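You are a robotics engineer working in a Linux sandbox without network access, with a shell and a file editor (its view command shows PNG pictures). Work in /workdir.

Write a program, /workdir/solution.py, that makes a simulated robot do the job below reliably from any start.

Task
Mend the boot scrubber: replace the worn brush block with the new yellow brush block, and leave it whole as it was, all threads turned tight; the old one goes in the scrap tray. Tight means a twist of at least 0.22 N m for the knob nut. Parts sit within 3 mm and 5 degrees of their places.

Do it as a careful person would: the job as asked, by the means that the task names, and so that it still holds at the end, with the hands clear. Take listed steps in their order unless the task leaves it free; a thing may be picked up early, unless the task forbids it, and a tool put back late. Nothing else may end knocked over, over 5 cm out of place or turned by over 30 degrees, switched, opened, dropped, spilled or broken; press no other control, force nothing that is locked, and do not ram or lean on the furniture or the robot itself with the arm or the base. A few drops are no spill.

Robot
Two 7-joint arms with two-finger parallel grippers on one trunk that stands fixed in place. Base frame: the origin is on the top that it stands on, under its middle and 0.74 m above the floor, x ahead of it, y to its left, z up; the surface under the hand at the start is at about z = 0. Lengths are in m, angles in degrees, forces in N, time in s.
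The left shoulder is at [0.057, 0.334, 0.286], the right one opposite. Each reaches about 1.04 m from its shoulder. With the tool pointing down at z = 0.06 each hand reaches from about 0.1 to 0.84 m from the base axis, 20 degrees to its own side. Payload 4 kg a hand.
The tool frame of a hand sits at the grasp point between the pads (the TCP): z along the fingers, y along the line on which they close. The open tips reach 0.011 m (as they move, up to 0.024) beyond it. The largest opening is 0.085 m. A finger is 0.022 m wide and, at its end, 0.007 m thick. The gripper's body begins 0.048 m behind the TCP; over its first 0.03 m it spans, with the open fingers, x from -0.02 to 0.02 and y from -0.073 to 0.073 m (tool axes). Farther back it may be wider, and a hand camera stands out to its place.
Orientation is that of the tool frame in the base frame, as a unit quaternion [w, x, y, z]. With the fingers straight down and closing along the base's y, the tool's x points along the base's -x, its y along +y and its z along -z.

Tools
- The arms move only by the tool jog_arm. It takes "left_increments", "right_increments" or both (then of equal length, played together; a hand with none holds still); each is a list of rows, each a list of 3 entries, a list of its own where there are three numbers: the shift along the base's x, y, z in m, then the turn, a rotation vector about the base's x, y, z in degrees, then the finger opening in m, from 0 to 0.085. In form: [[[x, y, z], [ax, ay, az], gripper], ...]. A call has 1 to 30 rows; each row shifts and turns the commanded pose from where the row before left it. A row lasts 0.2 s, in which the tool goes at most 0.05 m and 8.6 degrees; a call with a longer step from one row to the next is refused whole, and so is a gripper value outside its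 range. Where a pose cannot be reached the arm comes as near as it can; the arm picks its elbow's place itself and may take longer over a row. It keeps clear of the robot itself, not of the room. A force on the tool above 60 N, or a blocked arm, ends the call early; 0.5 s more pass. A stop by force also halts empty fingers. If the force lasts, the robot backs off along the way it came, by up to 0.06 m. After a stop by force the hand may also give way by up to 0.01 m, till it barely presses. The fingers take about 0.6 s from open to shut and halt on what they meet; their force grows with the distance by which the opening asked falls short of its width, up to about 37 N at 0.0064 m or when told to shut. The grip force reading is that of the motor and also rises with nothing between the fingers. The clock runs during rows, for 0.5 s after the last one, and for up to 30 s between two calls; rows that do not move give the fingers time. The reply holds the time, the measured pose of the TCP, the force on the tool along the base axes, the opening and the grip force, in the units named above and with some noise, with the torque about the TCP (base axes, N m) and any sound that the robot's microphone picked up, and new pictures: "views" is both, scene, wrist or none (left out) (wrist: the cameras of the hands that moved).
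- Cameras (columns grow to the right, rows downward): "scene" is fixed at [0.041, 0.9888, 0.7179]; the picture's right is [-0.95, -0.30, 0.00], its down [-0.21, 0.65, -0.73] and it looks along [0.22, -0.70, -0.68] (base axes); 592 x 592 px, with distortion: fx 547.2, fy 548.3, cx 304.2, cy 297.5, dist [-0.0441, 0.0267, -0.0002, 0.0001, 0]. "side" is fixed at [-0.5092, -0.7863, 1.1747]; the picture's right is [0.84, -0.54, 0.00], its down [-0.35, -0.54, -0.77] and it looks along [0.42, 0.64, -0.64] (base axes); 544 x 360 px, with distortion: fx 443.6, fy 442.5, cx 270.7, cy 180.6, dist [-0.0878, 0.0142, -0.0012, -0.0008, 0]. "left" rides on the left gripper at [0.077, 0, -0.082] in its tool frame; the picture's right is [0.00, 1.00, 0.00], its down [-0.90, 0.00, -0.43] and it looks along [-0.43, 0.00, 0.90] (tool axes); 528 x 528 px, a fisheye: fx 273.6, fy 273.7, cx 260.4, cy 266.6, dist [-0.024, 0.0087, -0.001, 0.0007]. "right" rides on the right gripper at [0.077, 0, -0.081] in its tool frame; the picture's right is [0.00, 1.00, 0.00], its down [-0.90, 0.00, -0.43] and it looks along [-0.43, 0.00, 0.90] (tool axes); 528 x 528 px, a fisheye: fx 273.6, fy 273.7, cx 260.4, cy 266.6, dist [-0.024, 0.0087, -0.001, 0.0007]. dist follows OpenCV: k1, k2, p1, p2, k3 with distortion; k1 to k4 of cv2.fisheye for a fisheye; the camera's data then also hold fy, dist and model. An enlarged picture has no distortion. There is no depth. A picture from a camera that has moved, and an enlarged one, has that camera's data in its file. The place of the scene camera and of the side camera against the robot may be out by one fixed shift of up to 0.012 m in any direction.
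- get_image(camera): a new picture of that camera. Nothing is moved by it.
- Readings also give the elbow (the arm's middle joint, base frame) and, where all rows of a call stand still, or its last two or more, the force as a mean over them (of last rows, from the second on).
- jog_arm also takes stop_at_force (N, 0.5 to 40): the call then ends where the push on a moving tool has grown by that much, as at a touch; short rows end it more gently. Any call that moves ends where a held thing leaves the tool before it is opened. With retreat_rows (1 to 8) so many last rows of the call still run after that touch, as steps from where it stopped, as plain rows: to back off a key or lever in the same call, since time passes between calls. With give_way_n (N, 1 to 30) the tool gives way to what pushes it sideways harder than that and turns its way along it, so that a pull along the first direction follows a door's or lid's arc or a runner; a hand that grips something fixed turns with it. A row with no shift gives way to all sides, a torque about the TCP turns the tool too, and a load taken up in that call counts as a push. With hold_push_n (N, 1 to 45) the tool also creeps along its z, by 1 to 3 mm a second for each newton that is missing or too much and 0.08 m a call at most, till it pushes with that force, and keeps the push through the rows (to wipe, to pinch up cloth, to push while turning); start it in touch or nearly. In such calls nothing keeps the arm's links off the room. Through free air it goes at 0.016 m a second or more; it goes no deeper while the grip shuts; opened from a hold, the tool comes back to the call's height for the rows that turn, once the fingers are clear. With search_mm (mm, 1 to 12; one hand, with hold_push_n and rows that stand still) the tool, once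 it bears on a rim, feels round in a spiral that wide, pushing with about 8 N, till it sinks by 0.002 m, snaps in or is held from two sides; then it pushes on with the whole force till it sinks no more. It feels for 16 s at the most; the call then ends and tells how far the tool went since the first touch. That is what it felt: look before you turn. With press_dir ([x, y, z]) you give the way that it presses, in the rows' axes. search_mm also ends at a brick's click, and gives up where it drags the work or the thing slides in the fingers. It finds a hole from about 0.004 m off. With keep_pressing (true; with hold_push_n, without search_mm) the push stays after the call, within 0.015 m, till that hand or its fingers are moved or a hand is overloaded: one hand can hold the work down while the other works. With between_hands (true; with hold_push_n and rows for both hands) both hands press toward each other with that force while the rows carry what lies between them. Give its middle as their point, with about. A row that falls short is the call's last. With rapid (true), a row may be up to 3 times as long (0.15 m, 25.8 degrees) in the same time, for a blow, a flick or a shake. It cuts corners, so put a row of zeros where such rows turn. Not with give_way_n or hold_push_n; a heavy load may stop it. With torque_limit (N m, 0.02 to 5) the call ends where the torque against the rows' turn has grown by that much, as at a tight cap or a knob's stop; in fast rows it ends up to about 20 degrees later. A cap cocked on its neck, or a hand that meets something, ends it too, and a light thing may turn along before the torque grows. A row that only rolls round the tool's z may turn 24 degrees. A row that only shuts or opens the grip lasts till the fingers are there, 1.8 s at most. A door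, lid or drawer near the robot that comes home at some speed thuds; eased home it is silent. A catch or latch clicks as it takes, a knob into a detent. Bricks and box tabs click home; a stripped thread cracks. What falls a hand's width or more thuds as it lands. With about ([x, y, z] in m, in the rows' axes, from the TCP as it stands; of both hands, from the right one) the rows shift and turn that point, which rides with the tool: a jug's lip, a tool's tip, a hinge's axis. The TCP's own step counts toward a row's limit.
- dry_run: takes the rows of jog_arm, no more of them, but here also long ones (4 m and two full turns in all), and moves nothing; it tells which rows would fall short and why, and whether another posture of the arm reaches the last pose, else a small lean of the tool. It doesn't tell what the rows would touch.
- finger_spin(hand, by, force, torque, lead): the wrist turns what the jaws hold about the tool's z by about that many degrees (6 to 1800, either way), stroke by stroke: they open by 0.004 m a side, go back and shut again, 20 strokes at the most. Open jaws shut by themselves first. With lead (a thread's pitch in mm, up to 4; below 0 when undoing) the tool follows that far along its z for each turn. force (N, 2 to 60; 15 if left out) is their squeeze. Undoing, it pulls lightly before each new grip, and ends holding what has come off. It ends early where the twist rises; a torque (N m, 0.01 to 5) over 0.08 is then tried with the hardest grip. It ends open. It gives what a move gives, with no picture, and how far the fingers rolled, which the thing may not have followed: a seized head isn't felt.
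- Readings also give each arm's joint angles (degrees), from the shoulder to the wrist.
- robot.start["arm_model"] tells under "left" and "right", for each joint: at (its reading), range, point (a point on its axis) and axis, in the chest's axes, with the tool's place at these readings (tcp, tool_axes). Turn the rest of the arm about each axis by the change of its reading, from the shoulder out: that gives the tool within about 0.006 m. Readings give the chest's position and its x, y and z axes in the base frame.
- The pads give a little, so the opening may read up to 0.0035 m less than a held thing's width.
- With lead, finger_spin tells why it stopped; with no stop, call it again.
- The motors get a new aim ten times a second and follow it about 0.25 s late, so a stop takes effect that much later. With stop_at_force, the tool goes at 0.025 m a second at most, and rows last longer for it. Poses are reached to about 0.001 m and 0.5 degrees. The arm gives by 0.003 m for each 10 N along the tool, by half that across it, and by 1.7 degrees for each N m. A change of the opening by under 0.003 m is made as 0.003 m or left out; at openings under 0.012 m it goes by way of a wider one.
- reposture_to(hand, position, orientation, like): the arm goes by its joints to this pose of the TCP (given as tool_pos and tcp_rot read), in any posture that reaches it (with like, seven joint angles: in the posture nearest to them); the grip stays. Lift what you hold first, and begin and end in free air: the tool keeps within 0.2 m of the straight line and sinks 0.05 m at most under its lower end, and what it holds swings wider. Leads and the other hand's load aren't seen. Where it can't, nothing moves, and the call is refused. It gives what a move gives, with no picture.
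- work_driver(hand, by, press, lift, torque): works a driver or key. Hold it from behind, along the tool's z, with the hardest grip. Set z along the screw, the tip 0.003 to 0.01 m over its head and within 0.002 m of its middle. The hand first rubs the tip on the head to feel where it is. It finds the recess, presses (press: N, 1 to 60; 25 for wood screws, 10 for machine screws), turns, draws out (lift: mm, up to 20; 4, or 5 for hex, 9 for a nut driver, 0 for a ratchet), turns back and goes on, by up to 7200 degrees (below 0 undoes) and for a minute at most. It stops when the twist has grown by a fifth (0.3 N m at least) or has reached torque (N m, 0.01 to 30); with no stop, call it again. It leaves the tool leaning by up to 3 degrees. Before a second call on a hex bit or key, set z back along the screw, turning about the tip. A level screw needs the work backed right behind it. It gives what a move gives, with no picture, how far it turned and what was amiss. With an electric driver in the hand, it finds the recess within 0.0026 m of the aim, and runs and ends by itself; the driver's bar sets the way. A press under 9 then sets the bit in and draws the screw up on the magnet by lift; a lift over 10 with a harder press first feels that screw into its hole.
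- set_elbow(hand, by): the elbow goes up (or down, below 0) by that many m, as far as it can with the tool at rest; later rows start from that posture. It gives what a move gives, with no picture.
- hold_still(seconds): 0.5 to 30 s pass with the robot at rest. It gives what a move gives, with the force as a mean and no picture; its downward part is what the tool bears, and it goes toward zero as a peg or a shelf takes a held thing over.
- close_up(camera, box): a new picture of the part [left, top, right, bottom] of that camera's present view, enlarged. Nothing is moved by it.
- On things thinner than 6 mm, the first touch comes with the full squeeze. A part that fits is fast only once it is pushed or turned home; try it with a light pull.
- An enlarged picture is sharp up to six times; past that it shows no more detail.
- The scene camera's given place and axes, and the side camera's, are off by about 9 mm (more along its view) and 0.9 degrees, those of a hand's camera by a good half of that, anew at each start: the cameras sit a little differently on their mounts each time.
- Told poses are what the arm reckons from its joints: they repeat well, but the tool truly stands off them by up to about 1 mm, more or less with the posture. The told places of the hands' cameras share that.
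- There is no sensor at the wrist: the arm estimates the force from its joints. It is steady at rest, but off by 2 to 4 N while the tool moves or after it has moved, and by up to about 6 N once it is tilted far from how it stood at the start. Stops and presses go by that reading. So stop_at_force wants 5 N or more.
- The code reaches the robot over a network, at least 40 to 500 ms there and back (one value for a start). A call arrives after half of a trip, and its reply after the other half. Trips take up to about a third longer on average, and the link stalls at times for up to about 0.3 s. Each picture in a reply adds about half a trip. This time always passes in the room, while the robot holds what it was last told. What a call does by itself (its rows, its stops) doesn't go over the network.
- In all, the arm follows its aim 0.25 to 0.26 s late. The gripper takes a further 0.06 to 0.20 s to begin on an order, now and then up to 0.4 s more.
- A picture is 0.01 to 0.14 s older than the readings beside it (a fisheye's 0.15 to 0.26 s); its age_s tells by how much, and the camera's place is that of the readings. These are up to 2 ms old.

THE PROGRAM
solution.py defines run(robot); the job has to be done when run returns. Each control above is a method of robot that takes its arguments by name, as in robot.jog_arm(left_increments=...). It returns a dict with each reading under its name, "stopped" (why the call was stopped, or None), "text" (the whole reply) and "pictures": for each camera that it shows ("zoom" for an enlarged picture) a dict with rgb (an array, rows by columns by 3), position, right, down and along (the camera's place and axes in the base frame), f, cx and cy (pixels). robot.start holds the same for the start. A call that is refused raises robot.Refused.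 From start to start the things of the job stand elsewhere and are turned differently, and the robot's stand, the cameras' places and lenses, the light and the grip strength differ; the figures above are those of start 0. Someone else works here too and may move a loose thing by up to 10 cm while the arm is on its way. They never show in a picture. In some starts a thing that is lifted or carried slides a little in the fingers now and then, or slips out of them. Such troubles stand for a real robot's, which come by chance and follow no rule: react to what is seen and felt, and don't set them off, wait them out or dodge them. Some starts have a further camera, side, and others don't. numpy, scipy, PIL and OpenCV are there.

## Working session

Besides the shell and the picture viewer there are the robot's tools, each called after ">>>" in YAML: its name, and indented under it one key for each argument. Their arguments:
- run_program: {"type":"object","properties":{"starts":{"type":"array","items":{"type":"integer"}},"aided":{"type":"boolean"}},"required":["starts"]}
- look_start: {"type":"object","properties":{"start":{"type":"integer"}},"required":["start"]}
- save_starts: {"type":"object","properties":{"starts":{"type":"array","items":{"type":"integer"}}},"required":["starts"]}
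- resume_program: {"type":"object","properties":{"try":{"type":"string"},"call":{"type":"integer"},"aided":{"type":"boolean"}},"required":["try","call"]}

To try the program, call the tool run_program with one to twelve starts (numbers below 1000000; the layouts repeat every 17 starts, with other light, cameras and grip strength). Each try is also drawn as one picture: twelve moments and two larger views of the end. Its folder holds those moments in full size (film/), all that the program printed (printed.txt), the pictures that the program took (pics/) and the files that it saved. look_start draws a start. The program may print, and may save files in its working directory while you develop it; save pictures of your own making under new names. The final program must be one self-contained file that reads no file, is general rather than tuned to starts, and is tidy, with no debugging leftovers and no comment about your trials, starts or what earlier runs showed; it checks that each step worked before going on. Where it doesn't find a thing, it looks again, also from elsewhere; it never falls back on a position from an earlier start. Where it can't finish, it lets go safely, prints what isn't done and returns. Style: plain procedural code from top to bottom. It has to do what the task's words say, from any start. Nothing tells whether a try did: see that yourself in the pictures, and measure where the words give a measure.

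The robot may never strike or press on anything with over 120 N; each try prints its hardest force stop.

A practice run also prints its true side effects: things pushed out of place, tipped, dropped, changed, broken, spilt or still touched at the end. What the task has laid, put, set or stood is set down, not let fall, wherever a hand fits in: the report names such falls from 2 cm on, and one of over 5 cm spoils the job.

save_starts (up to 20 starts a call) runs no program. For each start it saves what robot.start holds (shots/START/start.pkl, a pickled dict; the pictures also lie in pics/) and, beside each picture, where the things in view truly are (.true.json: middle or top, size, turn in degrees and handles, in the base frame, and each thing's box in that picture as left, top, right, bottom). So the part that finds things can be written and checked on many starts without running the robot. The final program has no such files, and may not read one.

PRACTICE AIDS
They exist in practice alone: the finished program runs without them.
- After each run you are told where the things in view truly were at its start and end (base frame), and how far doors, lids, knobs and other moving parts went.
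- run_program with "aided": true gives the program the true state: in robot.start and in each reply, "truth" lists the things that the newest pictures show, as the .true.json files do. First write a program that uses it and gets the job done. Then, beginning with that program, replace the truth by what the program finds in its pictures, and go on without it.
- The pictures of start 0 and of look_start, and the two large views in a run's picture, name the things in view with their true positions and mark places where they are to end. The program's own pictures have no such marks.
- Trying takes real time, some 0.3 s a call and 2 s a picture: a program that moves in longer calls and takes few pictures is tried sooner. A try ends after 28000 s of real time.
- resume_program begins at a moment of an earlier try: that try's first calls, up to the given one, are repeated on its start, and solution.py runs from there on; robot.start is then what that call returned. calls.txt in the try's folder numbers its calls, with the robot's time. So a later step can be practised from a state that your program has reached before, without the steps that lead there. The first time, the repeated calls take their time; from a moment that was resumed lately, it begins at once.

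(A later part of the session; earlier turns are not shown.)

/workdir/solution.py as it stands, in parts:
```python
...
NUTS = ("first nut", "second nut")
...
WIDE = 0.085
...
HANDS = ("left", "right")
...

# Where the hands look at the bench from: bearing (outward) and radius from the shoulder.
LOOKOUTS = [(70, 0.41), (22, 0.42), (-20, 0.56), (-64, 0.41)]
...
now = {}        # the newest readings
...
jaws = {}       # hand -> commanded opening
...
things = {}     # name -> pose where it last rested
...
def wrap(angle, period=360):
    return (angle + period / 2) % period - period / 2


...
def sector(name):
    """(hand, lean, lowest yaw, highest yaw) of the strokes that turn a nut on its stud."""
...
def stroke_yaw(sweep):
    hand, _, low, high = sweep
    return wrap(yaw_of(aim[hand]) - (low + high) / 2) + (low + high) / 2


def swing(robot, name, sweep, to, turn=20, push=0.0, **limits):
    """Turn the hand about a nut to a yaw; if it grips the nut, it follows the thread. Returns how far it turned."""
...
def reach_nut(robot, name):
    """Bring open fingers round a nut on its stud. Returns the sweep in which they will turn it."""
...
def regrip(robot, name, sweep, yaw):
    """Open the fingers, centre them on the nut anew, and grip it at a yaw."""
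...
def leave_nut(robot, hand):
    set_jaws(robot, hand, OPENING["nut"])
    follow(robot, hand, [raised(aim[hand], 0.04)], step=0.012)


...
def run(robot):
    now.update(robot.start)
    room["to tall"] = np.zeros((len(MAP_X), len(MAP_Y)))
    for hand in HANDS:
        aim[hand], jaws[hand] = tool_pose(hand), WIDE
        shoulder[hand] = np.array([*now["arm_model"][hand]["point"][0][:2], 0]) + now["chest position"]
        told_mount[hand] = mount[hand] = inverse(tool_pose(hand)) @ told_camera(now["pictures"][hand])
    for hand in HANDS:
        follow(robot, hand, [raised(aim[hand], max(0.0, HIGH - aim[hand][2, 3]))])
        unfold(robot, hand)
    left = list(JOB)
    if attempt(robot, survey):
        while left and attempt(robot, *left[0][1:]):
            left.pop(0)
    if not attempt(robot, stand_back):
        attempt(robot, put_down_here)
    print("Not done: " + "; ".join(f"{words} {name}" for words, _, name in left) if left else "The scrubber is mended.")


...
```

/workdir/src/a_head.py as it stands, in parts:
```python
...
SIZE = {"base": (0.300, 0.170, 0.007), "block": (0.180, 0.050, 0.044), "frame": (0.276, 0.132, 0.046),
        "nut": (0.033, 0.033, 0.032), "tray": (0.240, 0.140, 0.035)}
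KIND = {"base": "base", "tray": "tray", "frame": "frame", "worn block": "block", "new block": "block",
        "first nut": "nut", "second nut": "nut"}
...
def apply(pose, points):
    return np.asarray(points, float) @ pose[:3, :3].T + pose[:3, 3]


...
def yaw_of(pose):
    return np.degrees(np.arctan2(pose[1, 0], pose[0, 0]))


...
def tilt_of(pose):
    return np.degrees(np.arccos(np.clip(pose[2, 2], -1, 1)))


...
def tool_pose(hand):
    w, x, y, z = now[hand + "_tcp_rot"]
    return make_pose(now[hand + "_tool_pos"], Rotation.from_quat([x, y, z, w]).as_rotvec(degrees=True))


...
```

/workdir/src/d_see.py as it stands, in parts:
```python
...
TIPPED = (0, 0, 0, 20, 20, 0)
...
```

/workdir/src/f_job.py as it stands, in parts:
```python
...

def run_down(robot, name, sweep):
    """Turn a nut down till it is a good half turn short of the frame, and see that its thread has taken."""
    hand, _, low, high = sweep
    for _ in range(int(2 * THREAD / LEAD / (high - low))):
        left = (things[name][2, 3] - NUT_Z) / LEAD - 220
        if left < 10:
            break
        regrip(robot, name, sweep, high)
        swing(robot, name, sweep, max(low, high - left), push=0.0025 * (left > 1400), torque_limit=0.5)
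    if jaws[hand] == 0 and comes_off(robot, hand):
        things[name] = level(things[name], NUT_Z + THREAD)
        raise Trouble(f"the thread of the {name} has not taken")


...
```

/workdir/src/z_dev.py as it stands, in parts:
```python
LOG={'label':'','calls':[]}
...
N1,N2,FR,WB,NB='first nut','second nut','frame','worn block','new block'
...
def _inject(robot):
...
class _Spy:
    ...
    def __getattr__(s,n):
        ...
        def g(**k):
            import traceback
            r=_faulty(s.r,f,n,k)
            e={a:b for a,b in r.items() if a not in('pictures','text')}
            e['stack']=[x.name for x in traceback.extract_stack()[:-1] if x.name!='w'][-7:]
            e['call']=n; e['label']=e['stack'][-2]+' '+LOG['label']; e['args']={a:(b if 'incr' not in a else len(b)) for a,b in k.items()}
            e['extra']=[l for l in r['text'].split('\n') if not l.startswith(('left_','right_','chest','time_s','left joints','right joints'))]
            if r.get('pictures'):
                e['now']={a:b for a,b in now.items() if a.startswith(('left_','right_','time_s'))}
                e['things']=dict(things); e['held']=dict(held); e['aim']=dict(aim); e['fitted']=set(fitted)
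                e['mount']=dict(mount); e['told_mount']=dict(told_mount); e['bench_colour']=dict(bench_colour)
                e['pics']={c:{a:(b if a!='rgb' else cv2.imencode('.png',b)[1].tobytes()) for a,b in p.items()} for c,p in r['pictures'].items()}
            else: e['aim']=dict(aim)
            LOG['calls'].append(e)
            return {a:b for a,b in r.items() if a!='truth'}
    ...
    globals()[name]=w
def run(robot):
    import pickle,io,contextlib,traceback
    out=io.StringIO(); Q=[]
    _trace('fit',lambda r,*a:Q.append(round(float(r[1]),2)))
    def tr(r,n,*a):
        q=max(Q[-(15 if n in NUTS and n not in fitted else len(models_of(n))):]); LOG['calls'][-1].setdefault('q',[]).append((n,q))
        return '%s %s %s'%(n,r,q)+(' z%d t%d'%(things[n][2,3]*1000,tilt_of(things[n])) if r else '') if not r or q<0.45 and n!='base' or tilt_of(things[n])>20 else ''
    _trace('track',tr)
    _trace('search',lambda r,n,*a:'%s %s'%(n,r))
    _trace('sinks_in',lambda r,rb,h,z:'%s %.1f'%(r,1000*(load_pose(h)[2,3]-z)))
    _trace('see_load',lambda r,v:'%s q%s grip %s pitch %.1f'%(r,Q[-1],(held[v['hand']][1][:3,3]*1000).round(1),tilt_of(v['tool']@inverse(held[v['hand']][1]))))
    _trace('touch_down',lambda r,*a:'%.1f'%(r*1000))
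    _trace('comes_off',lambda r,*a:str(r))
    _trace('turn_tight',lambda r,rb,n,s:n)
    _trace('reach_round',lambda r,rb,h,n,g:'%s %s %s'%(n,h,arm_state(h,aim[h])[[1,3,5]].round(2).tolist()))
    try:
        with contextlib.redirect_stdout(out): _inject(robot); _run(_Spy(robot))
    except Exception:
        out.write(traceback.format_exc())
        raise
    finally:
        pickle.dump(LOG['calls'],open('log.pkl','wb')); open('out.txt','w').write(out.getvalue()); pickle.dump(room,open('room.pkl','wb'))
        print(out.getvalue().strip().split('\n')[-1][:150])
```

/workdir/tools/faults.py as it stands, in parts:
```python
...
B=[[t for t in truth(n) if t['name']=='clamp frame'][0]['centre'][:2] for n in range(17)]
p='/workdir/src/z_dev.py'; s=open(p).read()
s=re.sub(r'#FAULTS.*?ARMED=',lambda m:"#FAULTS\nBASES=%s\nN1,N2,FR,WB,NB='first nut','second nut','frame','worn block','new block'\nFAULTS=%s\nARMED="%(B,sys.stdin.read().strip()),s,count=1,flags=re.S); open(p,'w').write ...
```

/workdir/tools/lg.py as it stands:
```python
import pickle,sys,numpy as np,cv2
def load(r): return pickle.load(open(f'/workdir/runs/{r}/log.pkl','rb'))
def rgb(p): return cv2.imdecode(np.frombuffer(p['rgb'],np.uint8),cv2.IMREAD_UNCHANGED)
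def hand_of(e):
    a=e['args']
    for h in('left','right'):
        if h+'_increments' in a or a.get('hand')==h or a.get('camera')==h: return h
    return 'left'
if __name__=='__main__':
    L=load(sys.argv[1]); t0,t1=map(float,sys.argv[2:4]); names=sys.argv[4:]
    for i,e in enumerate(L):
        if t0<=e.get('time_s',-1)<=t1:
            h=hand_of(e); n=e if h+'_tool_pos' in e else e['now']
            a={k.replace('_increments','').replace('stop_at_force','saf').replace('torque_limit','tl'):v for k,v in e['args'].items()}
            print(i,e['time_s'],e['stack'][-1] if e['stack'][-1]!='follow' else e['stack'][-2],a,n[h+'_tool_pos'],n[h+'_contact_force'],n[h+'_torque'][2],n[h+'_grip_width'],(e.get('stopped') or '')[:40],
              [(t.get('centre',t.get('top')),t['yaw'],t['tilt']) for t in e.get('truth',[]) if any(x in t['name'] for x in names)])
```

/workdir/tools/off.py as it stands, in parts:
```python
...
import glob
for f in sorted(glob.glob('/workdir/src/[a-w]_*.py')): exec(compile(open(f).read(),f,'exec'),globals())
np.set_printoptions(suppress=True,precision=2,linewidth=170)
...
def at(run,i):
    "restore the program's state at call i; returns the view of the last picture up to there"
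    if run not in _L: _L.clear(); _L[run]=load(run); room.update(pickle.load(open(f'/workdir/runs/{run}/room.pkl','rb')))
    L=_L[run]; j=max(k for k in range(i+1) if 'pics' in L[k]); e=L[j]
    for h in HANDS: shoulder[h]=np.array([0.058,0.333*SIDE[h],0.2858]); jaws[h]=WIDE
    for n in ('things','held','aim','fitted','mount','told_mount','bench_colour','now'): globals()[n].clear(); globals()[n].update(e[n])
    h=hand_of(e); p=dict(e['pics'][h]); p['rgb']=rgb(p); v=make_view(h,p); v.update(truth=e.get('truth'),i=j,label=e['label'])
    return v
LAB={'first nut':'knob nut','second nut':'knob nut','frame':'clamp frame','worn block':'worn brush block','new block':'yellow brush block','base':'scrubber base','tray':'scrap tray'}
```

>>> run_program:
  starts: [52,55,56,57,63,67,65,51,53,54,58,61]
  aided: true

```text
start 52: the program ran to its end; ended at 1373 s after 664 calls; force stops 0; side effects: none; picture: runs/010_start52/film.png
truly, at the start (base frame, m): scrubber base middle [0.361, 0.063, 0.021], turned 167.0 degrees; yellow brush block middle [0.352, 0.025, 0.029], turned 167.0 degrees; yellow brush block middle [0.058, 0.153, 0.022], turned 94.0 degrees; clamp frame middle [0.361, 0.063, 0.048], turned 167.0 degrees; knob nut middle [0.479, 0.035, 0.045], turned 167.0 degrees; knob nut middle [0.242, 0.091, 0.045], turned 167.0 degrees; worn brush block middle [0.37, 0.101, 0.029], turned 167.0 degrees; scrap tray top [0.745, 0.09, 0.004], turned 180.0 degrees; leaflet middle [0.368, -0.216, 0.133], turned 169.0 degrees
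truly, at the end (base frame, m): scrubber base middle [0.361, 0.064, 0.021], turned 166.0 degrees; yellow brush block middle [0.351, 0.027, 0.029], turned 166.0 degrees; yellow brush block middle [0.369, 0.103, 0.029], turned -14.0 degrees; clamp frame middle [0.361, 0.065, 0.048], turned 166.0 degrees; knob nut middle [0.479, 0.036, 0.045], turned 10.0 degrees; knob nut middle [0.242, 0.093, 0.045], turned -77.0 degrees; worn brush block middle [0.747, 0.089, 0.026], turned 179.0 degrees; scrap tray top [0.755, 0.089, 0.004], turned -179.0 degrees; recorder lid middle [0.075, -0.77, 0.021], turned 0.0 degrees; leaflet middle [0.38, -0.536, 0.133], turned 0.0 degrees; recorder case middle [0.35, -0.922, 0.025], turned 0.0 degrees; cell board middle [0.085, -0.935, 0.011], turned 0.0 degrees
The scrubber is mended.

start 55: the program ran to its end; ended at 1226 s after 578 calls; force stops 0; side effects: none; picture: runs/010_start55/film.png
truly, at the start (base frame, m): scrubber base middle [0.308, -0.101, 0.021], turned -149.0 degrees; yellow brush block middle [0.328, -0.134, 0.029], turned -149.0 degrees; yellow brush block middle [0.37, -0.357, 0.022], turned -134.0 degrees; clamp frame middle [0.308, -0.101, 0.048], turned -149.0 degrees; knob nut middle [0.413, -0.038, 0.045], turned -149.0 degrees; knob nut middle [0.203, -0.164, 0.045], turned -149.0 degrees; worn brush block middle [0.288, -0.068, 0.029], turned -149.0 degrees; scrap tray top [0.31, 0.345, 0.004], turned -90.0 degrees; leaflet middle [0.628, 0.012, 0.133], turned -89.0 degrees; repair log book middle [0.37, -0.585, 0.009], turned -93.0 degrees; scrap tray middle [0.31, 0.345, 0.018], turned -90.0 degrees
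truly, at the end (base frame, m): scrubber base middle [0.308, -0.101, 0.021], turned -149.0 degrees; yellow brush block middle [0.328, -0.135, 0.029], turned -149.0 degrees; yellow brush block middle [0.288, -0.068, 0.029], turned -149.0 degrees; clamp frame middle [0.308, -0.101, 0.048], turned -149.0 degrees; knob nut middle [0.413, -0.038, 0.045], turned 126.0 degrees; knob nut middle [0.203, -0.164, 0.045], turned -167.0 degrees; worn brush block middle [0.309, 0.35, 0.026], turned -89.0 degrees; scrap tray top [0.31, 0.345, 0.004], turned -90.0 degrees; repair log book middle [0.37, -0.585, 0.009], turned -93.0 degrees
The scrubber is mended.

start 56: the program ran to its end; ended at 1153 s after 654 calls; force stops 0; side effects: none; picture: runs/010_start56/film.png
truly, at the start (base frame, m): scrubber base middle [0.452, 0.074, 0.021], turned 175.0 degrees; yellow brush block middle [0.448, 0.035, 0.029], turned 175.0 degrees; yellow brush block middle [0.12, 0.125, 0.022], turned -129.0 degrees; clamp frame middle [0.452, 0.074, 0.048], turned 175.0 degrees; knob nut middle [0.573, 0.063, 0.045], turned 175.0 degrees; knob nut middle [0.33, 0.084, 0.045], turned 175.0 degrees; worn brush block middle [0.455, 0.113, 0.029], turned 175.0 degrees; scrap tray top [0.745, 0.09, 0.004], turned 180.0 degrees; leaflet middle [0.372, -0.17, 0.133], turned 180.0 degrees
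truly, at the end (base frame, m): scrubber base middle [0.451, 0.074, 0.021], turned 175.0 degrees; yellow brush block middle [0.448, 0.035, 0.029], turned 175.0 degrees; yellow brush block middle [0.455, 0.112, 0.029], turned 175.0 degrees; clamp frame middle [0.452, 0.074, 0.048], turned 175.0 degrees; knob nut middle [0.573, 0.063, 0.045], turned -133.0 degrees; knob nut middle [0.33, 0.084, 0.045], turned 17.0 degrees; worn brush block middle [0.746, 0.091, 0.026], turned 180.0 degrees; scrap tray top [0.745, 0.09, 0.004], turned 180.0 degrees; recorder lid middle [0.075, -0.77, 0.021], turned 0.0 degrees; leaflet middle [0.38, -0.536, 0.133], turned 0.0 degrees; recorder case middle [0.35, -0.922, 0.025], turned 0.0 degrees; cell board middle [0.085, -0.935, 0.011], turned 0.0 degrees
The scrubber is mended.

start 57: the program ran to its end; ended at 1052 s after 411 calls; force stops 0; side effects: none; picture: runs/010_start57/film.png
truly, at the start (base frame, m): scrubber base middle [0.188, 0.032, 0.021], turned -91.0 degrees; yellow brush block middle [0.227, 0.031, 0.029], turned -91.0 degrees; yellow brush block middle [0.36, -0.361, 0.022], turned 149.0 degrees; clamp frame middle [0.188, 0.032, 0.048], turned -91.0 degrees; knob nut middle [0.19, 0.154, 0.045], turned -91.0 degrees; knob nut middle [0.187, -0.09, 0.045], turned -91.0 degrees; worn brush block middle [0.149, 0.032, 0.029], turned -91.0 degrees; scrap tray top [0.26, 0.395, 0.004], turned -90.0 degrees; leaflet middle [0.596, -0.115, 0.133], turned -92.0 degrees; scrap tray middle [0.26, 0.395, 0.018], turned -90.0 degrees; leaflet middle [0.886, 0.03, 0.133], turned 90.0 degrees
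truly, at the end (base frame, m): scrubber base middle [0.186, 0.03, 0.021], turned -92.0 degrees; yellow brush block middle [0.225, 0.029, 0.029], turned -92.0 degrees; yellow brush block middle [0.147, 0.031, 0.029], turned 88.0 degrees; clamp frame middle [0.186, 0.031, 0.048], turned -92.0 degrees; knob nut middle [0.342, 0.155, 0.015], turned -16.0 degrees; knob nut middle [0.419, -0.076, 0.016], turned -58.0 degrees; worn brush block middle [0.261, 0.393, 0.026], turned -90.0 degrees; scrap tray top [0.26, 0.395, 0.004], turned -90.0 degrees; repair log book middle [0.32, -0.535, 0.009], turned -93.0 degrees
Not done: screw on the second nut; screw on the first nut; tighten the second nut; tighten the first nut; check the second nut

start 63: the program ran to its end; ended at 1358 s after 683 calls; force stops 0; side effects: none; picture: runs/010_start63/film.png
truly, at the start (base frame, m): scrubber base middle [0.431, 0.115, 0.021], turned 121.0 degrees; yellow brush block middle [0.398, 0.095, 0.029], turned 121.0 degrees; yellow brush block middle [0.123, -0.07, 0.022], turned 101.0 degrees; clamp frame middle [0.431, 0.115, 0.048], turned 121.0 degrees; knob nut middle [0.494, 0.01, 0.045], turned 121.0 degrees; knob nut middle [0.368, 0.219, 0.045], turned 121.0 degrees; worn brush block middle [0.465, 0.135, 0.029], turned 121.0 degrees; scrap tray top [0.745, 0.09, 0.004], turned 180.0 degrees; leaflet middle [0.489, -0.215, 0.133], turned -180.0 degrees
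truly, at the end (base frame, m): scrubber base middle [0.431, 0.114, 0.021], turned 121.0 degrees; yellow brush block middle [0.397, 0.094, 0.029], turned 121.0 degrees; yellow brush block middle [0.465, 0.134, 0.029], turned 121.0 degrees; clamp frame middle [0.432, 0.114, 0.048], turned 121.0 degrees; knob nut middle [0.493, 0.01, 0.045], turned 126.0 degrees; knob nut middle [0.368, 0.219, 0.045], turned 156.0 degrees; worn brush block middle [0.747, 0.088, 0.026], turned 180.0 degrees; scrap tray top [0.745, 0.09, 0.004], turned 180.0 degrees; recorder lid middle [0.075, -0.77, 0.021], turned 0.0 degrees; leaflet middle [0.38, -0.536, 0.133], turned 0.0 degrees; recorder case middle [0.35, -0.922, 0.025], turned 0.0 degrees; cell board middle [0.085, -0.935, 0.011], turned 0.0 degrees
The scrubber is mended.

start 67: the program ran to its end; ended at 628 s after 235 calls; force stops 0; side effects: none; picture: runs/010_start67/film.png
truly, at the start (base frame, m): scrubber base middle [0.231, -0.023, 0.021], turned -43.0 degrees; yellow brush block middle [0.258, 0.005, 0.029], turned -43.0 degrees; yellow brush block middle [0.226, -0.301, 0.022], turned 131.0 degrees; clamp frame middle [0.231, -0.023, 0.048], turned -43.0 degrees; knob nut middle [0.142, 0.06, 0.045], turned -43.0 degrees; knob nut middle [0.32, -0.107, 0.045], turned -43.0 degrees; worn brush block middle [0.204, -0.052, 0.029], turned -43.0 degrees; scrap tray top [0.26, 0.295, 0.004], turned -90.0 degrees; leaflet middle [0.578, -0.152, 0.133], turned -85.0 degrees; scrap tray middle [0.26, 0.295, 0.018], turned -90.0 degrees
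truly, at the end (base frame, m): scrubber base middle [0.231, -0.023, 0.021], turned -43.0 degrees; yellow brush block middle [0.258, 0.005, 0.029], turned -43.0 degrees; yellow brush block middle [0.226, -0.301, 0.022], turned 131.0 degrees; clamp frame middle [0.231, -0.023, 0.048], turned -43.0 degrees; knob nut middle [0.301, 0.12, 0.016], turned -74.0 degrees; knob nut middle [0.221, -0.217, 0.016], turned -177.0 degrees; worn brush block middle [0.204, -0.052, 0.029], turned -43.0 degrees; scrap tray top [0.26, 0.295, 0.004], turned -90.0 degrees; repair log book middle [0.32, -0.635, 0.009], turned -93.0 degrees
Not done: take off the second nut; take off the frame; scrap the worn block; fit the new block; fit the frame; screw on the second nut; screw on the f

start 65: the program ran to its end; ended at 1252 s after 639 calls; force stops 0; side effects: none; picture: runs/010_start65/film.png
truly, at the start (base frame, m): scrubber base middle [0.211, 0.129, 0.021], turned -97.0 degrees; yellow brush block middle [0.25, 0.124, 0.029], turned -97.0 degrees; yellow brush block middle [0.169, -0.142, 0.022], turned 40.0 degrees; clamp frame middle [0.211, 0.129, 0.048], turned -97.0 degrees; knob nut middle [0.227, 0.25, 0.045], turned -97.0 degrees; knob nut middle [0.196, 0.008, 0.045], turned -97.0 degrees; worn brush block middle [0.173, 0.134, 0.029], turned -97.0 degrees; scrap tray top [0.21, 0.545, 0.004], turned -90.0 degrees; leaflet middle [0.505, 0.24, 0.133], turned -78.0 degrees; scrap tray middle [0.21, 0.545, 0.018], turned -90.0 degrees
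truly, at the end (base frame, m): scrubber base middle [0.212, 0.129, 0.021], turned -97.0 degrees; yellow brush block middle [0.25, 0.124, 0.029], turned -97.0 degrees; yellow brush block middle [0.173, 0.134, 0.029], turned 83.0 degrees; clamp frame middle [0.211, 0.13, 0.048], turned -97.0 degrees; knob nut middle [0.227, 0.25, 0.045], turned -82.0 degrees; knob nut middle [0.196, 0.008, 0.045], turned -90.0 degrees; worn brush block middle [0.209, 0.546, 0.026], turned 90.0 degrees; scrap tray top [0.21, 0.545, 0.004], turned -90.0 degrees; scrap tray middle [0.21, 0.545, 0.018], turned -90.0 degrees
The scrubber is mended.

start 51: the program ran to its end; ended at 1233 s after 570 calls; force stops 0; side effects: none; picture: runs/010_start51/film.png
truly, at the start (base frame, m): scrubber base middle [0.254, 0.218, 0.021], turned -91.0 degrees; yellow brush block middle [0.293, 0.217, 0.029], turned -91.0 degrees; yellow brush block middle [0.173, -0.063, 0.022], turned -10.0 degrees; clamp frame middle [0.254, 0.218, 0.048], turned -91.0 degrees; knob nut middle [0.256, 0.34, 0.045], turned -91.0 degrees; knob nut middle [0.252, 0.096, 0.045], turned -91.0 degrees; worn brush block middle [0.215, 0.219, 0.029], turned -91.0 degrees; scrap tray top [0.21, 0.595, 0.004], turned -90.0 degrees; leaflet middle [0.544, 0.233, 0.133], turned -94.0 degrees; scrap tray middle [0.21, 0.595, 0.018], turned -90.0 degrees
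truly, at the end (base frame, m): scrubber base middle [0.254, 0.218, 0.021], turned -91.0 degrees; yellow brush block middle [0.293, 0.217, 0.029], turned -91.0 degrees; yellow brush block middle [0.216, 0.218, 0.029], turned 89.0 degrees; clamp frame middle [0.254, 0.219, 0.048], turned -91.0 degrees; knob nut middle [0.257, 0.34, 0.045], turned 170.0 degrees; knob nut middle [0.252, 0.096, 0.045], turned 78.0 degrees; worn brush block middle [0.21, 0.596, 0.026], turned 90.0 degrees; scrap tray top [0.21, 0.595, 0.004], turned -90.0 degrees; scrap tray middle [0.21, 0.595, 0.018], turned -90.0 degrees
The scrubber is mended.

start 53: the program ran to its end; ended at 1054 s after 566 calls; force stops 0; side effects: none; picture: runs/010_start53/film.png
truly, at the start (base frame, m): scrubber base middle [0.292, 0.323, 0.021], turned -114.0 degrees; yellow brush block middle [0.327, 0.307, 0.029], turned -114.0 degrees; yellow brush block middle [0.175, -0.046, 0.022], turned 147.0 degrees; clamp frame middle [0.292, 0.323, 0.048], turned -114.0 degrees; knob nut middle [0.342, 0.435, 0.045], turned -114.0 degrees; knob nut middle [0.242, 0.212, 0.045], turned -114.0 degrees; worn brush block middle [0.256, 0.339, 0.029], turned -114.0 degrees; scrap tray top [0.26, 0.645, 0.004], turned -90.0 degrees; scrap tray middle [0.26, 0.645, 0.018], turned -90.0 degrees; leaflet middle [0.612, 0.243, 0.133], turned -87.0 degrees; repair log book middle [0.32, -0.285, 0.009], turned -93.0 degrees
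truly, at the end (base frame, m): scrubber base middle [0.291, 0.324, 0.021], turned -113.0 degrees; yellow brush block middle [0.326, 0.309, 0.029], turned -113.0 degrees; yellow brush block middle [0.255, 0.34, 0.029], turned -113.0 degrees; clamp frame middle [0.291, 0.325, 0.048], turned -114.0 degrees; knob nut middle [0.339, 0.436, 0.045], turned 27.0 degrees; knob nut middle [0.243, 0.212, 0.045], turned -108.0 degrees; worn brush block middle [0.259, 0.648, 0.026], turned -90.0 degrees; scrap tray top [0.26, 0.645, 0.004], turned -90.0 degrees; scrap tray middle [0.26, 0.645, 0.018], turned -90.0 degrees
The scrubber is mended.

start 54: the program ran to its end; ended at 1109 s after 542 calls; force stops 0; side effects: none; picture: runs/010_start54/film.png
truly, at the start (base frame, m): scrubber base middle [0.259, 0.257, 0.021], turned -108.0 degrees; yellow brush block middle [0.296, 0.245, 0.029], turned -108.0 degrees; yellow brush block middle [0.257, -0.105, 0.022], turned 90.0 degrees; clamp frame middle [0.259, 0.257, 0.048], turned -108.0 degrees; knob nut middle [0.296, 0.373, 0.045], turned -108.0 degrees; knob nut middle [0.221, 0.141, 0.045], turned -108.0 degrees; worn brush block middle [0.222, 0.269, 0.029], turned -108.0 degrees; scrap tray top [0.26, 0.595, 0.004], turned -90.0 degrees; scrap tray middle [0.26, 0.595, 0.018], turned -90.0 degrees; leaflet middle [0.58, 0.323, 0.133], turned -85.0 degrees
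truly, at the end (base frame, m): scrubber base middle [0.258, 0.258, 0.021], turned -107.0 degrees; yellow brush block middle [0.295, 0.246, 0.029], turned -107.0 degrees; yellow brush block middle [0.221, 0.269, 0.029], turned 73.0 degrees; clamp frame middle [0.258, 0.258, 0.048], turned -107.0 degrees; knob nut middle [0.294, 0.374, 0.045], turned -159.0 degrees; knob nut middle [0.222, 0.141, 0.045], turned -168.0 degrees; worn brush block middle [0.257, 0.597, 0.026], turned 90.0 degrees; scrap tray middle [0.26, 0.595, 0.018], turned -90.0 degrees
The scrubber is mended.

start 58: the program ran to its end; ended at 1271 s after 569 calls; force stops 0; side effects: none; picture: runs/010_start58/film.png
truly, at the start (base frame, m): scrubber base middle [0.192, -0.09, 0.021], turned -101.0 degrees; yellow brush block middle [0.23, -0.098, 0.029], turned -101.0 degrees; yellow brush block middle [0.253, -0.403, 0.022], turned -17.0 degrees; clamp frame middle [0.192, -0.09, 0.048], turned -101.0 degrees; knob nut middle [0.215, 0.029, 0.045], turned -101.0 degrees; knob nut middle [0.168, -0.21, 0.045], turned -101.0 degrees; worn brush block middle [0.153, -0.083, 0.029], turned -101.0 degrees; scrap tray top [0.21, 0.245, 0.004], turned -90.0 degrees; leaflet middle [0.52, -0.062, 0.133], turned -83.0 degrees; leaflet middle [0.836, -0.12, 0.133], turned 90.0 degrees
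truly, at the end (base frame, m): scrubber base middle [0.191, -0.09, 0.021], turned -101.0 degrees; yellow brush block middle [0.229, -0.098, 0.029], turned -101.0 degrees; yellow brush block middle [0.153, -0.082, 0.029], turned 79.0 degrees; clamp frame middle [0.19, -0.091, 0.048], turned -101.0 degrees; knob nut middle [0.214, 0.029, 0.045], turned 80.0 degrees; knob nut middle [0.167, -0.21, 0.045], turned -28.0 degrees; worn brush block middle [0.211, 0.247, 0.026], turned -90.0 degrees; scrap tray top [0.21, 0.245, 0.004], turned -90.0 degrees; repair log book middle [0.27, -0.685, 0.009], turned -93.0 degrees
The scrubber is mended.

start 61: the program ran to its end; ended at 1070 s after 569 calls; force stops 0; side effects: none; picture: runs/010_start61/film.png
truly, at the start (base frame, m): scrubber base middle [0.214, -0.097, 0.021], turned -83.0 degrees; yellow brush block middle [0.253, -0.092, 0.029], turned -83.0 degrees; yellow brush block middle [0.264, -0.368, 0.022], turned 149.0 degrees; clamp frame middle [0.214, -0.097, 0.048], turned -83.0 degrees; knob nut middle [0.199, 0.024, 0.045], turned -83.0 degrees; knob nut middle [0.229, -0.218, 0.045], turned -83.0 degrees; worn brush block middle [0.176, -0.101, 0.029], turned -83.0 degrees; scrap tray top [0.26, 0.295, 0.004], turned -90.0 degrees; leaflet middle [0.575, 0.023, 0.133], turned -72.0 degrees; scrap tray middle [0.26, 0.295, 0.018], turned -90.0 degrees
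truly, at the end (base frame, m): scrubber base middle [0.215, -0.097, 0.021], turned -83.0 degrees; yellow brush block middle [0.253, -0.092, 0.029], turned -83.0 degrees; yellow brush block middle [0.176, -0.101, 0.029], turned -83.0 degrees; clamp frame middle [0.214, -0.097, 0.048], turned -83.0 degrees; knob nut middle [0.2, 0.025, 0.045], turned -176.0 degrees; knob nut middle [0.23, -0.218, 0.045], turned 19.0 degrees; worn brush block middle [0.261, 0.299, 0.026], turned -89.0 degrees; scrap tray top [0.26, 0.295, 0.004], turned -90.0 degrees; repair log book middle [0.32, -0.635, 0.009], turned -93.0 degrees
The scrubber is mended.
```

```bash
cd /workdir && cat > tools/tr.sh <<'E'
for r in runs/$1*; do echo "$(basename $r): $(cat $r/out.txt $r/printed.txt 2>/dev/null | grep -E '^At|DROP|BIAS|TIPPED|sinks_in False|touch_down ([3-9]|1[0-9])' | sed -E 's/^At ([0-9]+) s:( the)?/\1/; s/^#[0-9]+ //; s/touch_down/TD/; s/ is not where it was./ NW/; s/first nut/N1/; s/second nut/N2/' | cut -c1-60| paste -sd'|')"; done
E
bash tools/tr.sh 010; grep -h PROBE runs/010*/out.txt | sed 's/0\././g'; cat > tools/nut.py <<'E'
# nut.py run name t0 t1: estimate against truth at each picture
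exec(open('/workdir/tools/off.py').read())
run,name,t0,t1=sys.argv[1],sys.argv[2],*map(float,sys.argv[3:5])
L=load(run); P=[(i,e) for i,e in enumerate(L) if 'pics' in e]
for (i,e),(j,f) in zip(P,P[1:]):
    if t0<e['now']['time_s']<t1:
        p=f['things'][name]; c=apply(p,(0,0,SIZE[KIND[name]][2]/2)); T=min([t for t in e['truth'] if LAB[name]==t['name']] or [dict(centre=[0,0,0],tilt=0,yaw=0)],key=lambda t:np.linalg.norm(t['centre']-c))
        print(i,round(e['now']['time_s']),e['stack'][-2][:5],np.int32(c*1000).tolist(),round(tilt_of(p)),round(yaw_of(p)),'|',np.int32(np.array(T['centre'])*1000).tolist(),T['tilt'],round(T['yaw']),[q for n,q in e.get('q',[])])
E
python3 tools/nut.py 010_start67 'second nut' 330 640 | paste - -
```

```text
010_start51: 477 left hand stopped: stopped in row 3 (left hand): the hel
010_start52: DROP N1|210 N1 has slipped.|236 N1 NW|263 N1 has moved.|522s TD 6.2|DROP N2|658 N2 has slipped.|873 N1 needs another grip.|908 right hand stopped: out of reach.|970s TD 6.6|974 N1 needs another grip.
010_start53: 189 N1 is caught.|584s TD 3.3
010_start54: 
010_start55: DROP N2|378 N2 has slipped.|411 N2 NW|DROP worn block|552 worn block has slipped.|580 worn block has moved.
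010_start56: 581 frame has moved.|599 frame NW
010_start57: DROP N1|189 N1 has slipped.|219 N1 NW|TIPPED 81|TIPPED 180|645 new block sits askew in the fingers.|798 N2 has moved.|833 N2 NW|868 N2 has moved.|911 N2 NW|942 N2 NW|986 N2 has moved.|1012 N2 NW|1038 N2 NW
010_start58: 
010_start61: 
010_start63: 
010_start65: DROP N1|183 N1 has slipped.|TIPPED 81|DROP frame|468 frame has slipped.|564s TD 11.0|713s TD 3.9|717 N2 needs another grip.|752 N2 has moved.|782 N2 NW
010_start67: DROP N2|353 N2 has slipped.|387 N2 NW|425 N2 has moved.|463 N2 NW|500 N2 has moved.|537 N2 NW|575 N2 has moved.|612 N2 NW
PROBE first nut 177:-.03 179:.27 -179:.04 -178:-.05 -175:.21 -174:.28 -172:.38 -170:.12 -168:.10 -166:.24 -164:.07 -162:.20 -160:.05 -159:.04 -157:.27 -155:.05 -153:.02 -151:.15 -149:.17 -148:.19 -146:.14 -144:.01
PROBE second nut 177:.16 179:.22 -179:.19 -177:-.01 -174:.19 -172:-.03 -170:.18 -168:.05 -166:.05 -164:-.01 -162:.05 -160:.04 -158:-.04 -156:.00 -154:.04 -152:.06 -150:.17 -148:.09 -146:.01 -144:-.03 -142:.05 -140:.09
PROBE first nut -173:-.16 -171:-.34 -170:-.18 -168:-.34 -166:-.46 -164:-.02 -162:.02 -160:-.34 -158:-.29 -156:-.11 -155:.04 -152:-.04 -151:-.16 -149:-.24 -147:.01 -145:-.21 -143:-.01 -141:-.01 -139:-.11 -137:-.10 -135:-.14 -133:-.19
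PROBE second nut -23:.12 -21:.13 -19:.23 -17:.13 -16:.12 -14:.15 -12:-.15 -10:.04 -8:-.01 -7:-.03 -5:-.04 -3:.22 -1:.06 1:-.03 3:.03 5:.08 7:.17 9:.08 11:.07 13:.12 15:.11 17:-.02
PROBE second nut 122:-.03 124:.10 126:-.04 127:.15 129:.05 131:.01 133:-.04 134:-.05 136:.03 138:-.18 140:-.19 141:-.03 143:.02 145:.09 147:.02 149:.04 151:.05 153:-.05 155:-.06 157:.06 159:-.05 161:-.01
PROBE first nut 122:.21 124:.05 126:.10 128:.27 130:.16 131:.13 133:.07 135:.02 136:.07 138:.02 140:.23 141:-.03 143:.17 144:.03 146:-.04 148:.19 150:-.08 152:.09 154:.03 156:.00 157:-.10 160:.03
PROBE second nut 132:-.47 132:-.70 132:-.73 133:-.02 133:-.49 133:-.37 133:-.51 133:-.71 133:-.54 133:-.67 135:-.93 136:-.72 138:-.68 140:-.85 142:-.97 144:-.63 146:-.80 147:-.61 149:-.59 151:-.62 154:-.47 155:-.46
PROBE first nut 84:-.07 86:-.18 88:-.31 90:-.33 92:-.22 94:-.18 96:-.20 98:-.15 100:-.13 102:.08 104:-.02 106:-.04 108:.14 110:-.10 112:-.23 114:-.10 116:-.10 118:-.19 120:.25 122:.04 124:.00 126:.18
157 336 regri [320, -105, 52] 0 0 | [320, -107, 52] 0 -100 [0.84]	173 387 find [220, -218, 15] 81 -86 | [221, -217, 16] 90 -177 [0.0, 0.85]
181 422 find [220, -217, 15] 81 -87 | [221, -217, 16] 90 -177 [0.64]	183 425 reach [222, -234, 15] 81 96 | [221, -217, 16] 90 -177 [0.62]
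192 463 find [220, -217, 15] 81 -89 | [221, -217, 16] 90 -177 [0.91]	199 498 find [220, -217, 15] 81 -87 | [221, -217, 16] 90 -177 [0.7]
201 500 reach [221, -235, 15] 81 92 | [221, -217, 16] 90 -177 [0.57]	210 537 find [219, -216, 15] 81 -87 | [221, -217, 16] 90 -177 [0.87]
217 572 find [220, -218, 15] 81 -87 | [221, -217, 16] 90 -177 [0.65]	219 575 reach [222, -234, 15] 81 93 | [221, -217, 16] 90 -177 [0.57]
```

```bash
cd /workdir && cat > tools/tq2.py <<'E'
# total true turn of each nut since it was put on, with torque readings, for all of turn_tight
import sys; sys.path.insert(0,'/workdir/tools')
from lg import *
from scipy.spatial.transform import Rotation as R
def hy(e,h):
    q=e[h+'_tcp_rot']; m=R.from_quat(q[1:]+q[:1]).as_matrix(); return np.degrees(np.arctan2(m[0,1],-m[1,1]))
for r in sys.argv[1:]:
    L=load(r); out=''; last=None; Y={}; T={}
    for k,e in enumerate(L):
        st=e['stack']
        if e['call']=='jog_arm' and 'swing' in st and 'unscrew' not in st and 'probe' not in st:
            h=hand_of(e); n=e['label'].split(' ',1)[1]; ns=[t for t in e.get('truth',[]) if t['name']=='knob nut']
            y=min(ns,key=lambda t:np.linalg.norm(np.array(t['centre'][:2])-e[h+'_tool_pos'][:2]))['yaw']
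            T[n]=T.get(n,0)+((Y.get(n,y)-y+100)%360-100); Y[n]=y
            if 'run_down' in st: continue
            if n!=last: out+='\n  '+n[:3]+' '; last=n
            tq=('%.2f'%e[h+'_torque'][2]).replace('0.','.')
            if e[h+'_grip_width']<0.04: out+=' %s%d:%s'%('S' if e['stopped'] else '',T[n]-2000,tq)
            else: out+=' (%s)'%tq
    print(r,out)
E
python3 tools/tq2.py 010_start56 010_start63 010_start61 010_start54 010_start58
```

```text
010_start56 
  fir  (.07) 1:.04 65:.01 68:.15 (.04) 214:.05 S255:.06 257:.47 260:.52 263:.55 266:.36 269:.61 271:.48 274:.60 214:-.03
  sec  (.18) 1:.16 64:.06 67:.06 (.10) S159:.27 161:.74 161:.90 161:.87
  fir  (-.06) S216:-.20 217:.21 220:.29 223:.81 224:.65
  sec  (.02) S159:-.03 161:.31 161:.44 161:.55 161:.60 161:.79
010_start63 
  fir  (.15) 3:.10 67:-.03 70:.10 (.15) 216:.05 S250:-.07 252:.40 255:.40 258:.47 261:.55 264:.46 267:.52 270:.57 272:.77 (.11) 211:.05
  sec  (-.21) 1:-.14 64:-.22 67:-.09 (-.15) S185:-.05 188:.00 190:-.19 193:-.34 195:-.03 197:.07 199:.12 200:.02 201:.19 203:.18 206:.10 208:.00 210:.06 (-.21) S210:-.71 211:.14 214:.35 216:.31 219:.24 221:.27 224:.35 226:.31 229:.47 231:.66 234:.60
  fir  (.01) S208:-.12 208:.46 208:.38 208:.54 210:.65 213:.76
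  sec  (.13) S234:-.31 234:.61 234:.52 234:.62
010_start61 
  fir  (-.03) 0:.00 64:-.06 67:.11 (.00) 213:.07 S250:-.31 253:.23 255:.31 258:.33 260:.37 263:.42 264:.40 264:.30 265:.28 265:.18 (.01) S265:.02 267:.42 270:.62 272:.64 (.03) 203:-.01
  sec  (-.29) 3:-.08 67:-.16 70:-.13 (-.18) S148:.22 151:.19 154:-.01 157:.08 160:.15 162:.12 162:.57 162:.54 162:.39 162:.40 162:.36 162:.19 162:.24 (-.15) S161:-.25 162:.66 162:.71 162:.56
  fir  (.11) S212:-.20 214:.36 217:.15 220:.21 222:.36 225:.22 228:.56 230:.15 233:.52 236:.78 238:.57
  sec  (-.06) S160:-.13 162:.05 162:.60 162:.45 162:.37 162:.38 162:.30 162:.30 162:.21 162:.26 162:.59 162:.53 162:.70
010_start54 
  fir  (.12) 2:-.12 66:.07 69:-.02 (.07) 215:.07 S233:.07 235:.24 238:.37 241:.34 244:.36 247:.39 250:.41 253:.44 255:.43 258:.53 261:.64 264:.49 194:.06
  sec  (.03) 7:-.08 66:.07 (.20) S210:-.32 211:.09 213:.34 216:.53 218:.65 221:.54
  fir  (.05) S197:-.41 198:.14 201:.22 204:.29 206:.34 209:.47 211:.37 214:.48 215:.52 215:.35 216:.49 216:.28 216:.48 (-.20) S213:-.31 213:.42 214:.39 216:.52 219:.42 221:.38 223:.62 226:.58 228:.67
  sec  (.19) S222:-.03 224:.60 226:.65 226:.77
010_start58 
  fir  (.01) 4:.02 65:.00 (.04) 214:.28 S265:-.11 267:.48 268:.40 269:.35 (.19) S266:-.16 267:.25 268:.47 270:.67 273:.60 (.09) 204:-.20
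  sec  (-.11) S-111:.16 -109:.09 -106:.10 -103:.09 -100:.07 -97:.09 -94:.00 -91:.04 -88:.09 -85:.05 -82:.09 -79:.18 -76:.10 (.09) 70:.00 89:.04 92:-.05 (.15) S159:.07 161:.59 161:1.16
  fir  (.00) S211:-.19 213:.31 215:.33 218:.38 220:.45 223:.37 225:.16 228:.36 231:.20 233:.52 235:.68 238:.47
  sec  (.06) S160:-.06 161:.64 161:.93 161:.87
```

```bash
cd /workdir && cat > tools/tq3.py <<'E'
# true height of each nut (from the rounded truth over many strokes): at the start, at first tightening, at the end
import sys,glob; sys.path.insert(0,'/workdir/tools')
from lg import *
for r in sorted(sum([glob.glob('/workdir/runs/%s*'%a) for a in sys.argv[1:]],[])):
    r=r.split('/')[-1]; L=load(r); Y={}; T={}; Z={}; M={}; hard={}
    for k,e in enumerate(L):
        st=e['stack']
        if e['call']=='jog_arm' and 'swing' in st and not('probe' in st and k>200):
            h=hand_of(e); n=(e['label'].split(' ')[1][:3],'off' if 'unscrew' in st or 'probe' in st else 'on'); ns=[t for t in e.get('truth',[]) if t['name']=='knob nut']
            t=min(ns,key=lambda t:np.linalg.norm(np.array(t['centre'][:2])-e[h+'_tool_pos'][:2])); y=t['yaw']; s=1 if n[1]=='on' else -1
            T[n]=T.get(n,0)+s*((s*(Y.get(n,y)-y)+100)%360-100); Y[n]=y; M[n]=max(M.get(n,0),T[n])
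            if 300<T[n] or -1800<T[n]<=0 and s<0: Z.setdefault(n,[]).append(t['centre'][2]*1000+T[n]*1.25/360)
    o=[]
    for n in sorted(Z):
        lo,hi=max(Z[n])-.5,min(Z[n])+.5; d=T[n]*1.25/360*(n[1]=='on')
        o.append('%s %.2f..%.2f'%(n[0] if n[1]=='off' else '->',lo-d,hi-d)+(' n=%d max%d |'%(T[n],M[n]) if n[1]=='on' else ''))
    print(r[-2:],*o)
E
python3 tools/tq3.py 010 009_start4
```

```text
42 fir 44.82..45.07 -> 44.70..44.79 n=2208 max2267 | sec 44.85..45.04 -> 44.63..44.71 n=2218 max2218 |
45 fir 44.85..44.94 -> 44.69..44.64 n=2224 max2283 | sec 44.85..45.04 -> 44.84..44.91 n=2162 max2162 |
47 fir 44.85..45.04 -> 44.66..44.67 n=2232 max2278 | sec 44.85..45.04 -> 44.83..44.91 n=2161 max2161 |
48 fir 44.86..45.05 -> 44.67..44.66 n=2232 max2281 | sec 44.82..45.08 -> 44.74..44.94 n=2161 max2161 |
49 fir 44.85..44.88 -> 44.64..44.61 n=2235 max2276 | sec 44.85..45.04 -> 44.84..44.91 n=2161 max2161 |
51 fir 44.85..45.03 -> 44.65..44.65 n=2238 max2280 | sec 44.85..45.04 -> 44.83..44.91 n=2162 max2162 |
52 fir 44.85..45.04 -> 44.64..44.60 n=2238 max2282 | sec 44.85..45.04 -> 44.84..44.91 n=2162 max2162 |
53 fir 44.85..45.04 -> 44.68..44.70 n=2223 max2275 | sec 44.84..45.03 -> 44.84..44.92 n=2161 max2161 |
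54 fir 44.86..45.04 -> 44.62..44.68 n=2228 max2264 | sec 44.85..45.04 -> 44.61..44.69 n=2226 max2226 |
55 fir 44.77..44.87 -> 44.68..44.67 n=2231 max2282 | sec 44.85..45.04 -> 44.82..44.91 n=2161 max2161 |
56 fir 44.72..44.91 -> 44.67..44.69 n=2224 max2274 | sec 44.70..44.89 -> 44.83..44.91 n=2161 max2161 |
57 fir 44.85..45.04 sec 44.85..45.04
58 fir 44.85..45.04 -> 44.62..44.65 n=2238 max2273 | sec 44.78..44.91 -> 44.86..45.01 n=2161 max2161 |
61 fir 44.85..45.04 -> 44.62..44.64 n=2238 max2273 | sec 44.84..45.03 -> 44.84..44.92 n=2162 max2162 |
63 fir 44.72..44.91 -> 44.70..44.74 n=2213 max2272 | sec 44.68..44.88 -> 44.58..44.66 n=2234 max2234 |
65 fir 44.86..45.05 -> 44.65..44.65 n=2238 max2286 | sec 44.82..45.07 -> 44.74..44.96 n=2161 max2161 |
67 fir 44.85..45.04 sec 44.85..45.04
```

```bash
cd /workdir && cat > tools/res.py <<'E'
# res.py run call script.py : build a solution.py that restores the state at that call and runs test(robot)
import sys,base64,zlib,glob; sys.path.insert(0,'/workdir/tools')
from lg import *
run,i,script=sys.argv[1],int(sys.argv[2]),sys.argv[3]
L=load(run); e=next(f for f in L[i+1:] if 'pics' in f) if any('pics' in f for f in L[i+1:]) else [f for f in L if 'pics' in f][-1]
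room=pickle.load(open(f'/workdir/runs/{run}/room.pkl','rb')); st={n:e[n] for n in('things','held','fitted','mount','told_mount','bench_colour')}; st['aim']=L[i]['aim']
st['room']={k:np.float16(v) if v.dtype==float else v for k,v in room.items()}
lay=int(run.split('start')[1])%17; s=pickle.load(open(f'/workdir/shots/{lay}/start.pkl','rb'))
st['shoulder']={h:np.array([*s['arm_model'][h]['point'][0][:2],0])+s['chest position'] for h in('left','right')}
src=''.join(open(f).read() for f in sorted(glob.glob('/workdir/src/[a-w]_*.py')))+open(script).read()+'''
def run(robot):
    import pickle,zlib,base64
    for k,v in pickle.loads(zlib.decompress(base64.b64decode(%r))).items(): globals()[k].update(v)
    now.update(robot.start)
    if 'left_grip_force' not in now: now.update(robot.hold_still(seconds=0.5))
    for h in HANDS: jaws[h]=0 if now[h+'_grip_force']>20 else min(WIDE,now[h+'_grip_width'])
    test(robot)
'''%base64.b64encode(zlib.compress(pickle.dumps(st)))+open('/workdir/src/z_dev.py').read().replace('_inject(robot); ','').replace("print(out.getvalue().strip().split('\\n')[-1][:150])","print('\\n'.join(l for l in out.getvalue().split('\\n') if l[:1]!='#'))")
open('/workdir/solution.py','w').write(src)
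E
cat > /tmp/x_common.py <<'E'
CNT={'first nut':1854,'second nut':1854}; YAW={}
def count(name):
    T=next(e for e in reversed(LOG['calls']) if e.get('truth'))['truth']
    y=min([t for t in T if t['name']=='knob nut'],key=lambda t:np.hypot(*(t['centre'][:2]-things[name][:2,3])))['yaw']
    CNT[name]+=wrap(YAW.get(name,y)-y); YAW[name]=y
    return CNT[name]
def turn_to(robot,name,sweep,to,step,turn=20,**lim):
    hand,_,low,high=sweep; o=[]; s=np.sign(to-count(name))
    for _ in range(int(abs(to-count(name))/step)+3):
        d=min(step,s*(to-count(name)))
        if d<1: break
        if jaws[hand]!=0 or not low<=stroke_yaw(sweep)-s*d<=high: regrip(robot,name,sweep,high if s>0 else low)
        swing(robot,name,sweep,stroke_yaw(sweep)-s*d,turn=turn,**lim)
        o.append('%d:%.2f'%(count(name)-2000,now[hand+'_torque'][2]))
    print(name,*[x.replace('0.','.') for x in o])
E
cat /tmp/x_common.py - > /tmp/x1.py <<'E'
def test(robot):
    A,B=NUTS
    robot.hold_still(seconds=0.5)
    s=sector(A); turn_to(robot,A,s,2148,150); turn_to(robot,A,s,2180,3); turn_to(robot,A,s,2050,140); leave_nut(robot,s[0])
    s=reach_nut(robot,B); turn_to(robot,B,s,2148,150); turn_to(robot,B,s,2180,3); leave_nut(robot,s[0])
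    s=reach_nut(robot,A); turn_to(robot,A,s,2148,150); turn_to(robot,A,s,2180,3)
    regrip(robot,A,s,(s[2]+s[3])/2)
    r=robot.finger_spin(hand=s[0],by=200,force=30,torque=0.4,lead=1.25); now.update(r)
    print([l for l in r['text'].split('\n') if not l.startswith(('left_','right_','chest'))],count(A),[k for k in r if not k.startswith(('left','right'))])
E
python3 - <<'E'
import sys; sys.path.insert(0,'/workdir/tools')
from lg import *
L=load('010_start61'); i=max(k for k,e in enumerate(L) if 'comes_off' in e['stack']); print(i,L[i]['time_s'])
print(open('/workdir/runs/010_start61/calls.txt').read().split('\n')[i-1:i+2])
import os; os.system(f'python3 tools/res.py 010_start61 {i} /tmp/x1.py')
E
```

```text
426 803.4
['426 802.4 s jog_arm', '427 803.4 s jog_arm', '428 804.3 s jog_arm']
```

>>> resume_program:
  try: "010_start61"
  call: 427
  aided: true

```text
start 61: the program ran to its end; ended at 960 s after 89 calls; force stops 0; side effects: none; picture: runs/011_start61/film.png
truly, at the start (base frame, m): scrubber base middle [0.214, -0.097, 0.021], turned -83.0 degrees; yellow brush block middle [0.253, -0.092, 0.029], turned -83.0 degrees; yellow brush block middle [0.264, -0.368, 0.022], turned 149.0 degrees; clamp frame middle [0.214, -0.097, 0.048], turned -83.0 degrees; knob nut middle [0.199, 0.024, 0.045], turned -83.0 degrees; knob nut middle [0.229, -0.218, 0.045], turned -83.0 degrees; worn brush block middle [0.176, -0.101, 0.029], turned -83.0 degrees; scrap tray top [0.26, 0.295, 0.004], turned -90.0 degrees; leaflet middle [0.575, 0.023, 0.133], turned -72.0 degrees; scrap tray middle [0.26, 0.295, 0.018], turned -90.0 degrees
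truly, at the end (base frame, m): scrubber base middle [0.215, -0.097, 0.021], turned -83.0 degrees; yellow brush block middle [0.253, -0.092, 0.029], turned -83.0 degrees; yellow brush block middle [0.176, -0.101, 0.029], turned -83.0 degrees; clamp frame middle [0.216, -0.097, 0.048], turned -83.0 degrees; knob nut middle [0.199, 0.024, 0.045], turned -166.0 degrees; knob nut middle [0.23, -0.218, 0.045], turned -2.0 degrees; worn brush block middle [0.261, 0.299, 0.026], turned -89.0 degrees; scrap tray top [0.26, 0.295, 0.004], turned -90.0 degrees; scrap tray middle [0.26, 0.295, 0.018], turned -90.0 degrees; leaflet middle [0.575, 0.023, 0.133], turned -72.0 degrees
first nut 4:-.05 149:.00
first nut 152:-.03 155:.04 158:.05 161:.11 163:.00 167:.04 169:.14 173:.06 175:.18 178:.09 180:.11
first nut 50:.00
second nut 4:-.07 148:-.21
second nut 151:-.31 154:-.09 157:-.13 160:.08 163:.03 166:-.05 169:-.03 172:.00 175:.01 178:.05 180:.09
first nut 149:.28
first nut 152:.07 155:.08 158:.11 161:.20 164:.01 167:-.06 171:-.05 173:-.03 176:.01 179:-.16 181:.17
['time_s: 960.4', 'fingers rolled: 31.0', 'strokes: 2', 'stopped: the twist at the wrist rose to the torque asked for'] 2228.0 ['stopped', 'text', 'time_s', 'chest position', 'chest axes', 'fingers rolled', 'strokes', 'pictures']
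```

```bash
cd /workdir && cat /tmp/x_common.py - > /tmp/x2.py <<'E'
def test(robot):
    A,B=NUTS; CNT.update({A:2160,B:2160})
    robot.hold_still(seconds=0.5)
    def do(n,*seq):
        s=reach_nut(robot,n)
        for to,step in seq: turn_to(robot,n,s,2000+to,step)
        leave_nut(robot,s[0])
    do(A,(172,3),(60,110),(151,100),(175,3),(60,120))
    do(B,(172,3),(60,115),(151,100),(175,3),(60,120))
    do(A,(151,100),(175,3),(260,6))
    do(B,(100,100),(175,4))
    do(A,(130,140),(175,4))
E
python3 - <<'E'
import sys; sys.path.insert(0,'/workdir/tools')
from lg import *
L=load('010_start61'); i=max(k for k,e in enumerate(L) if 'survey' in e['stack']); print(i)
import os; os.system(f'python3 tools/res.py 010_start61 {i} /tmp/x2.py')
E
```

```text
19
```

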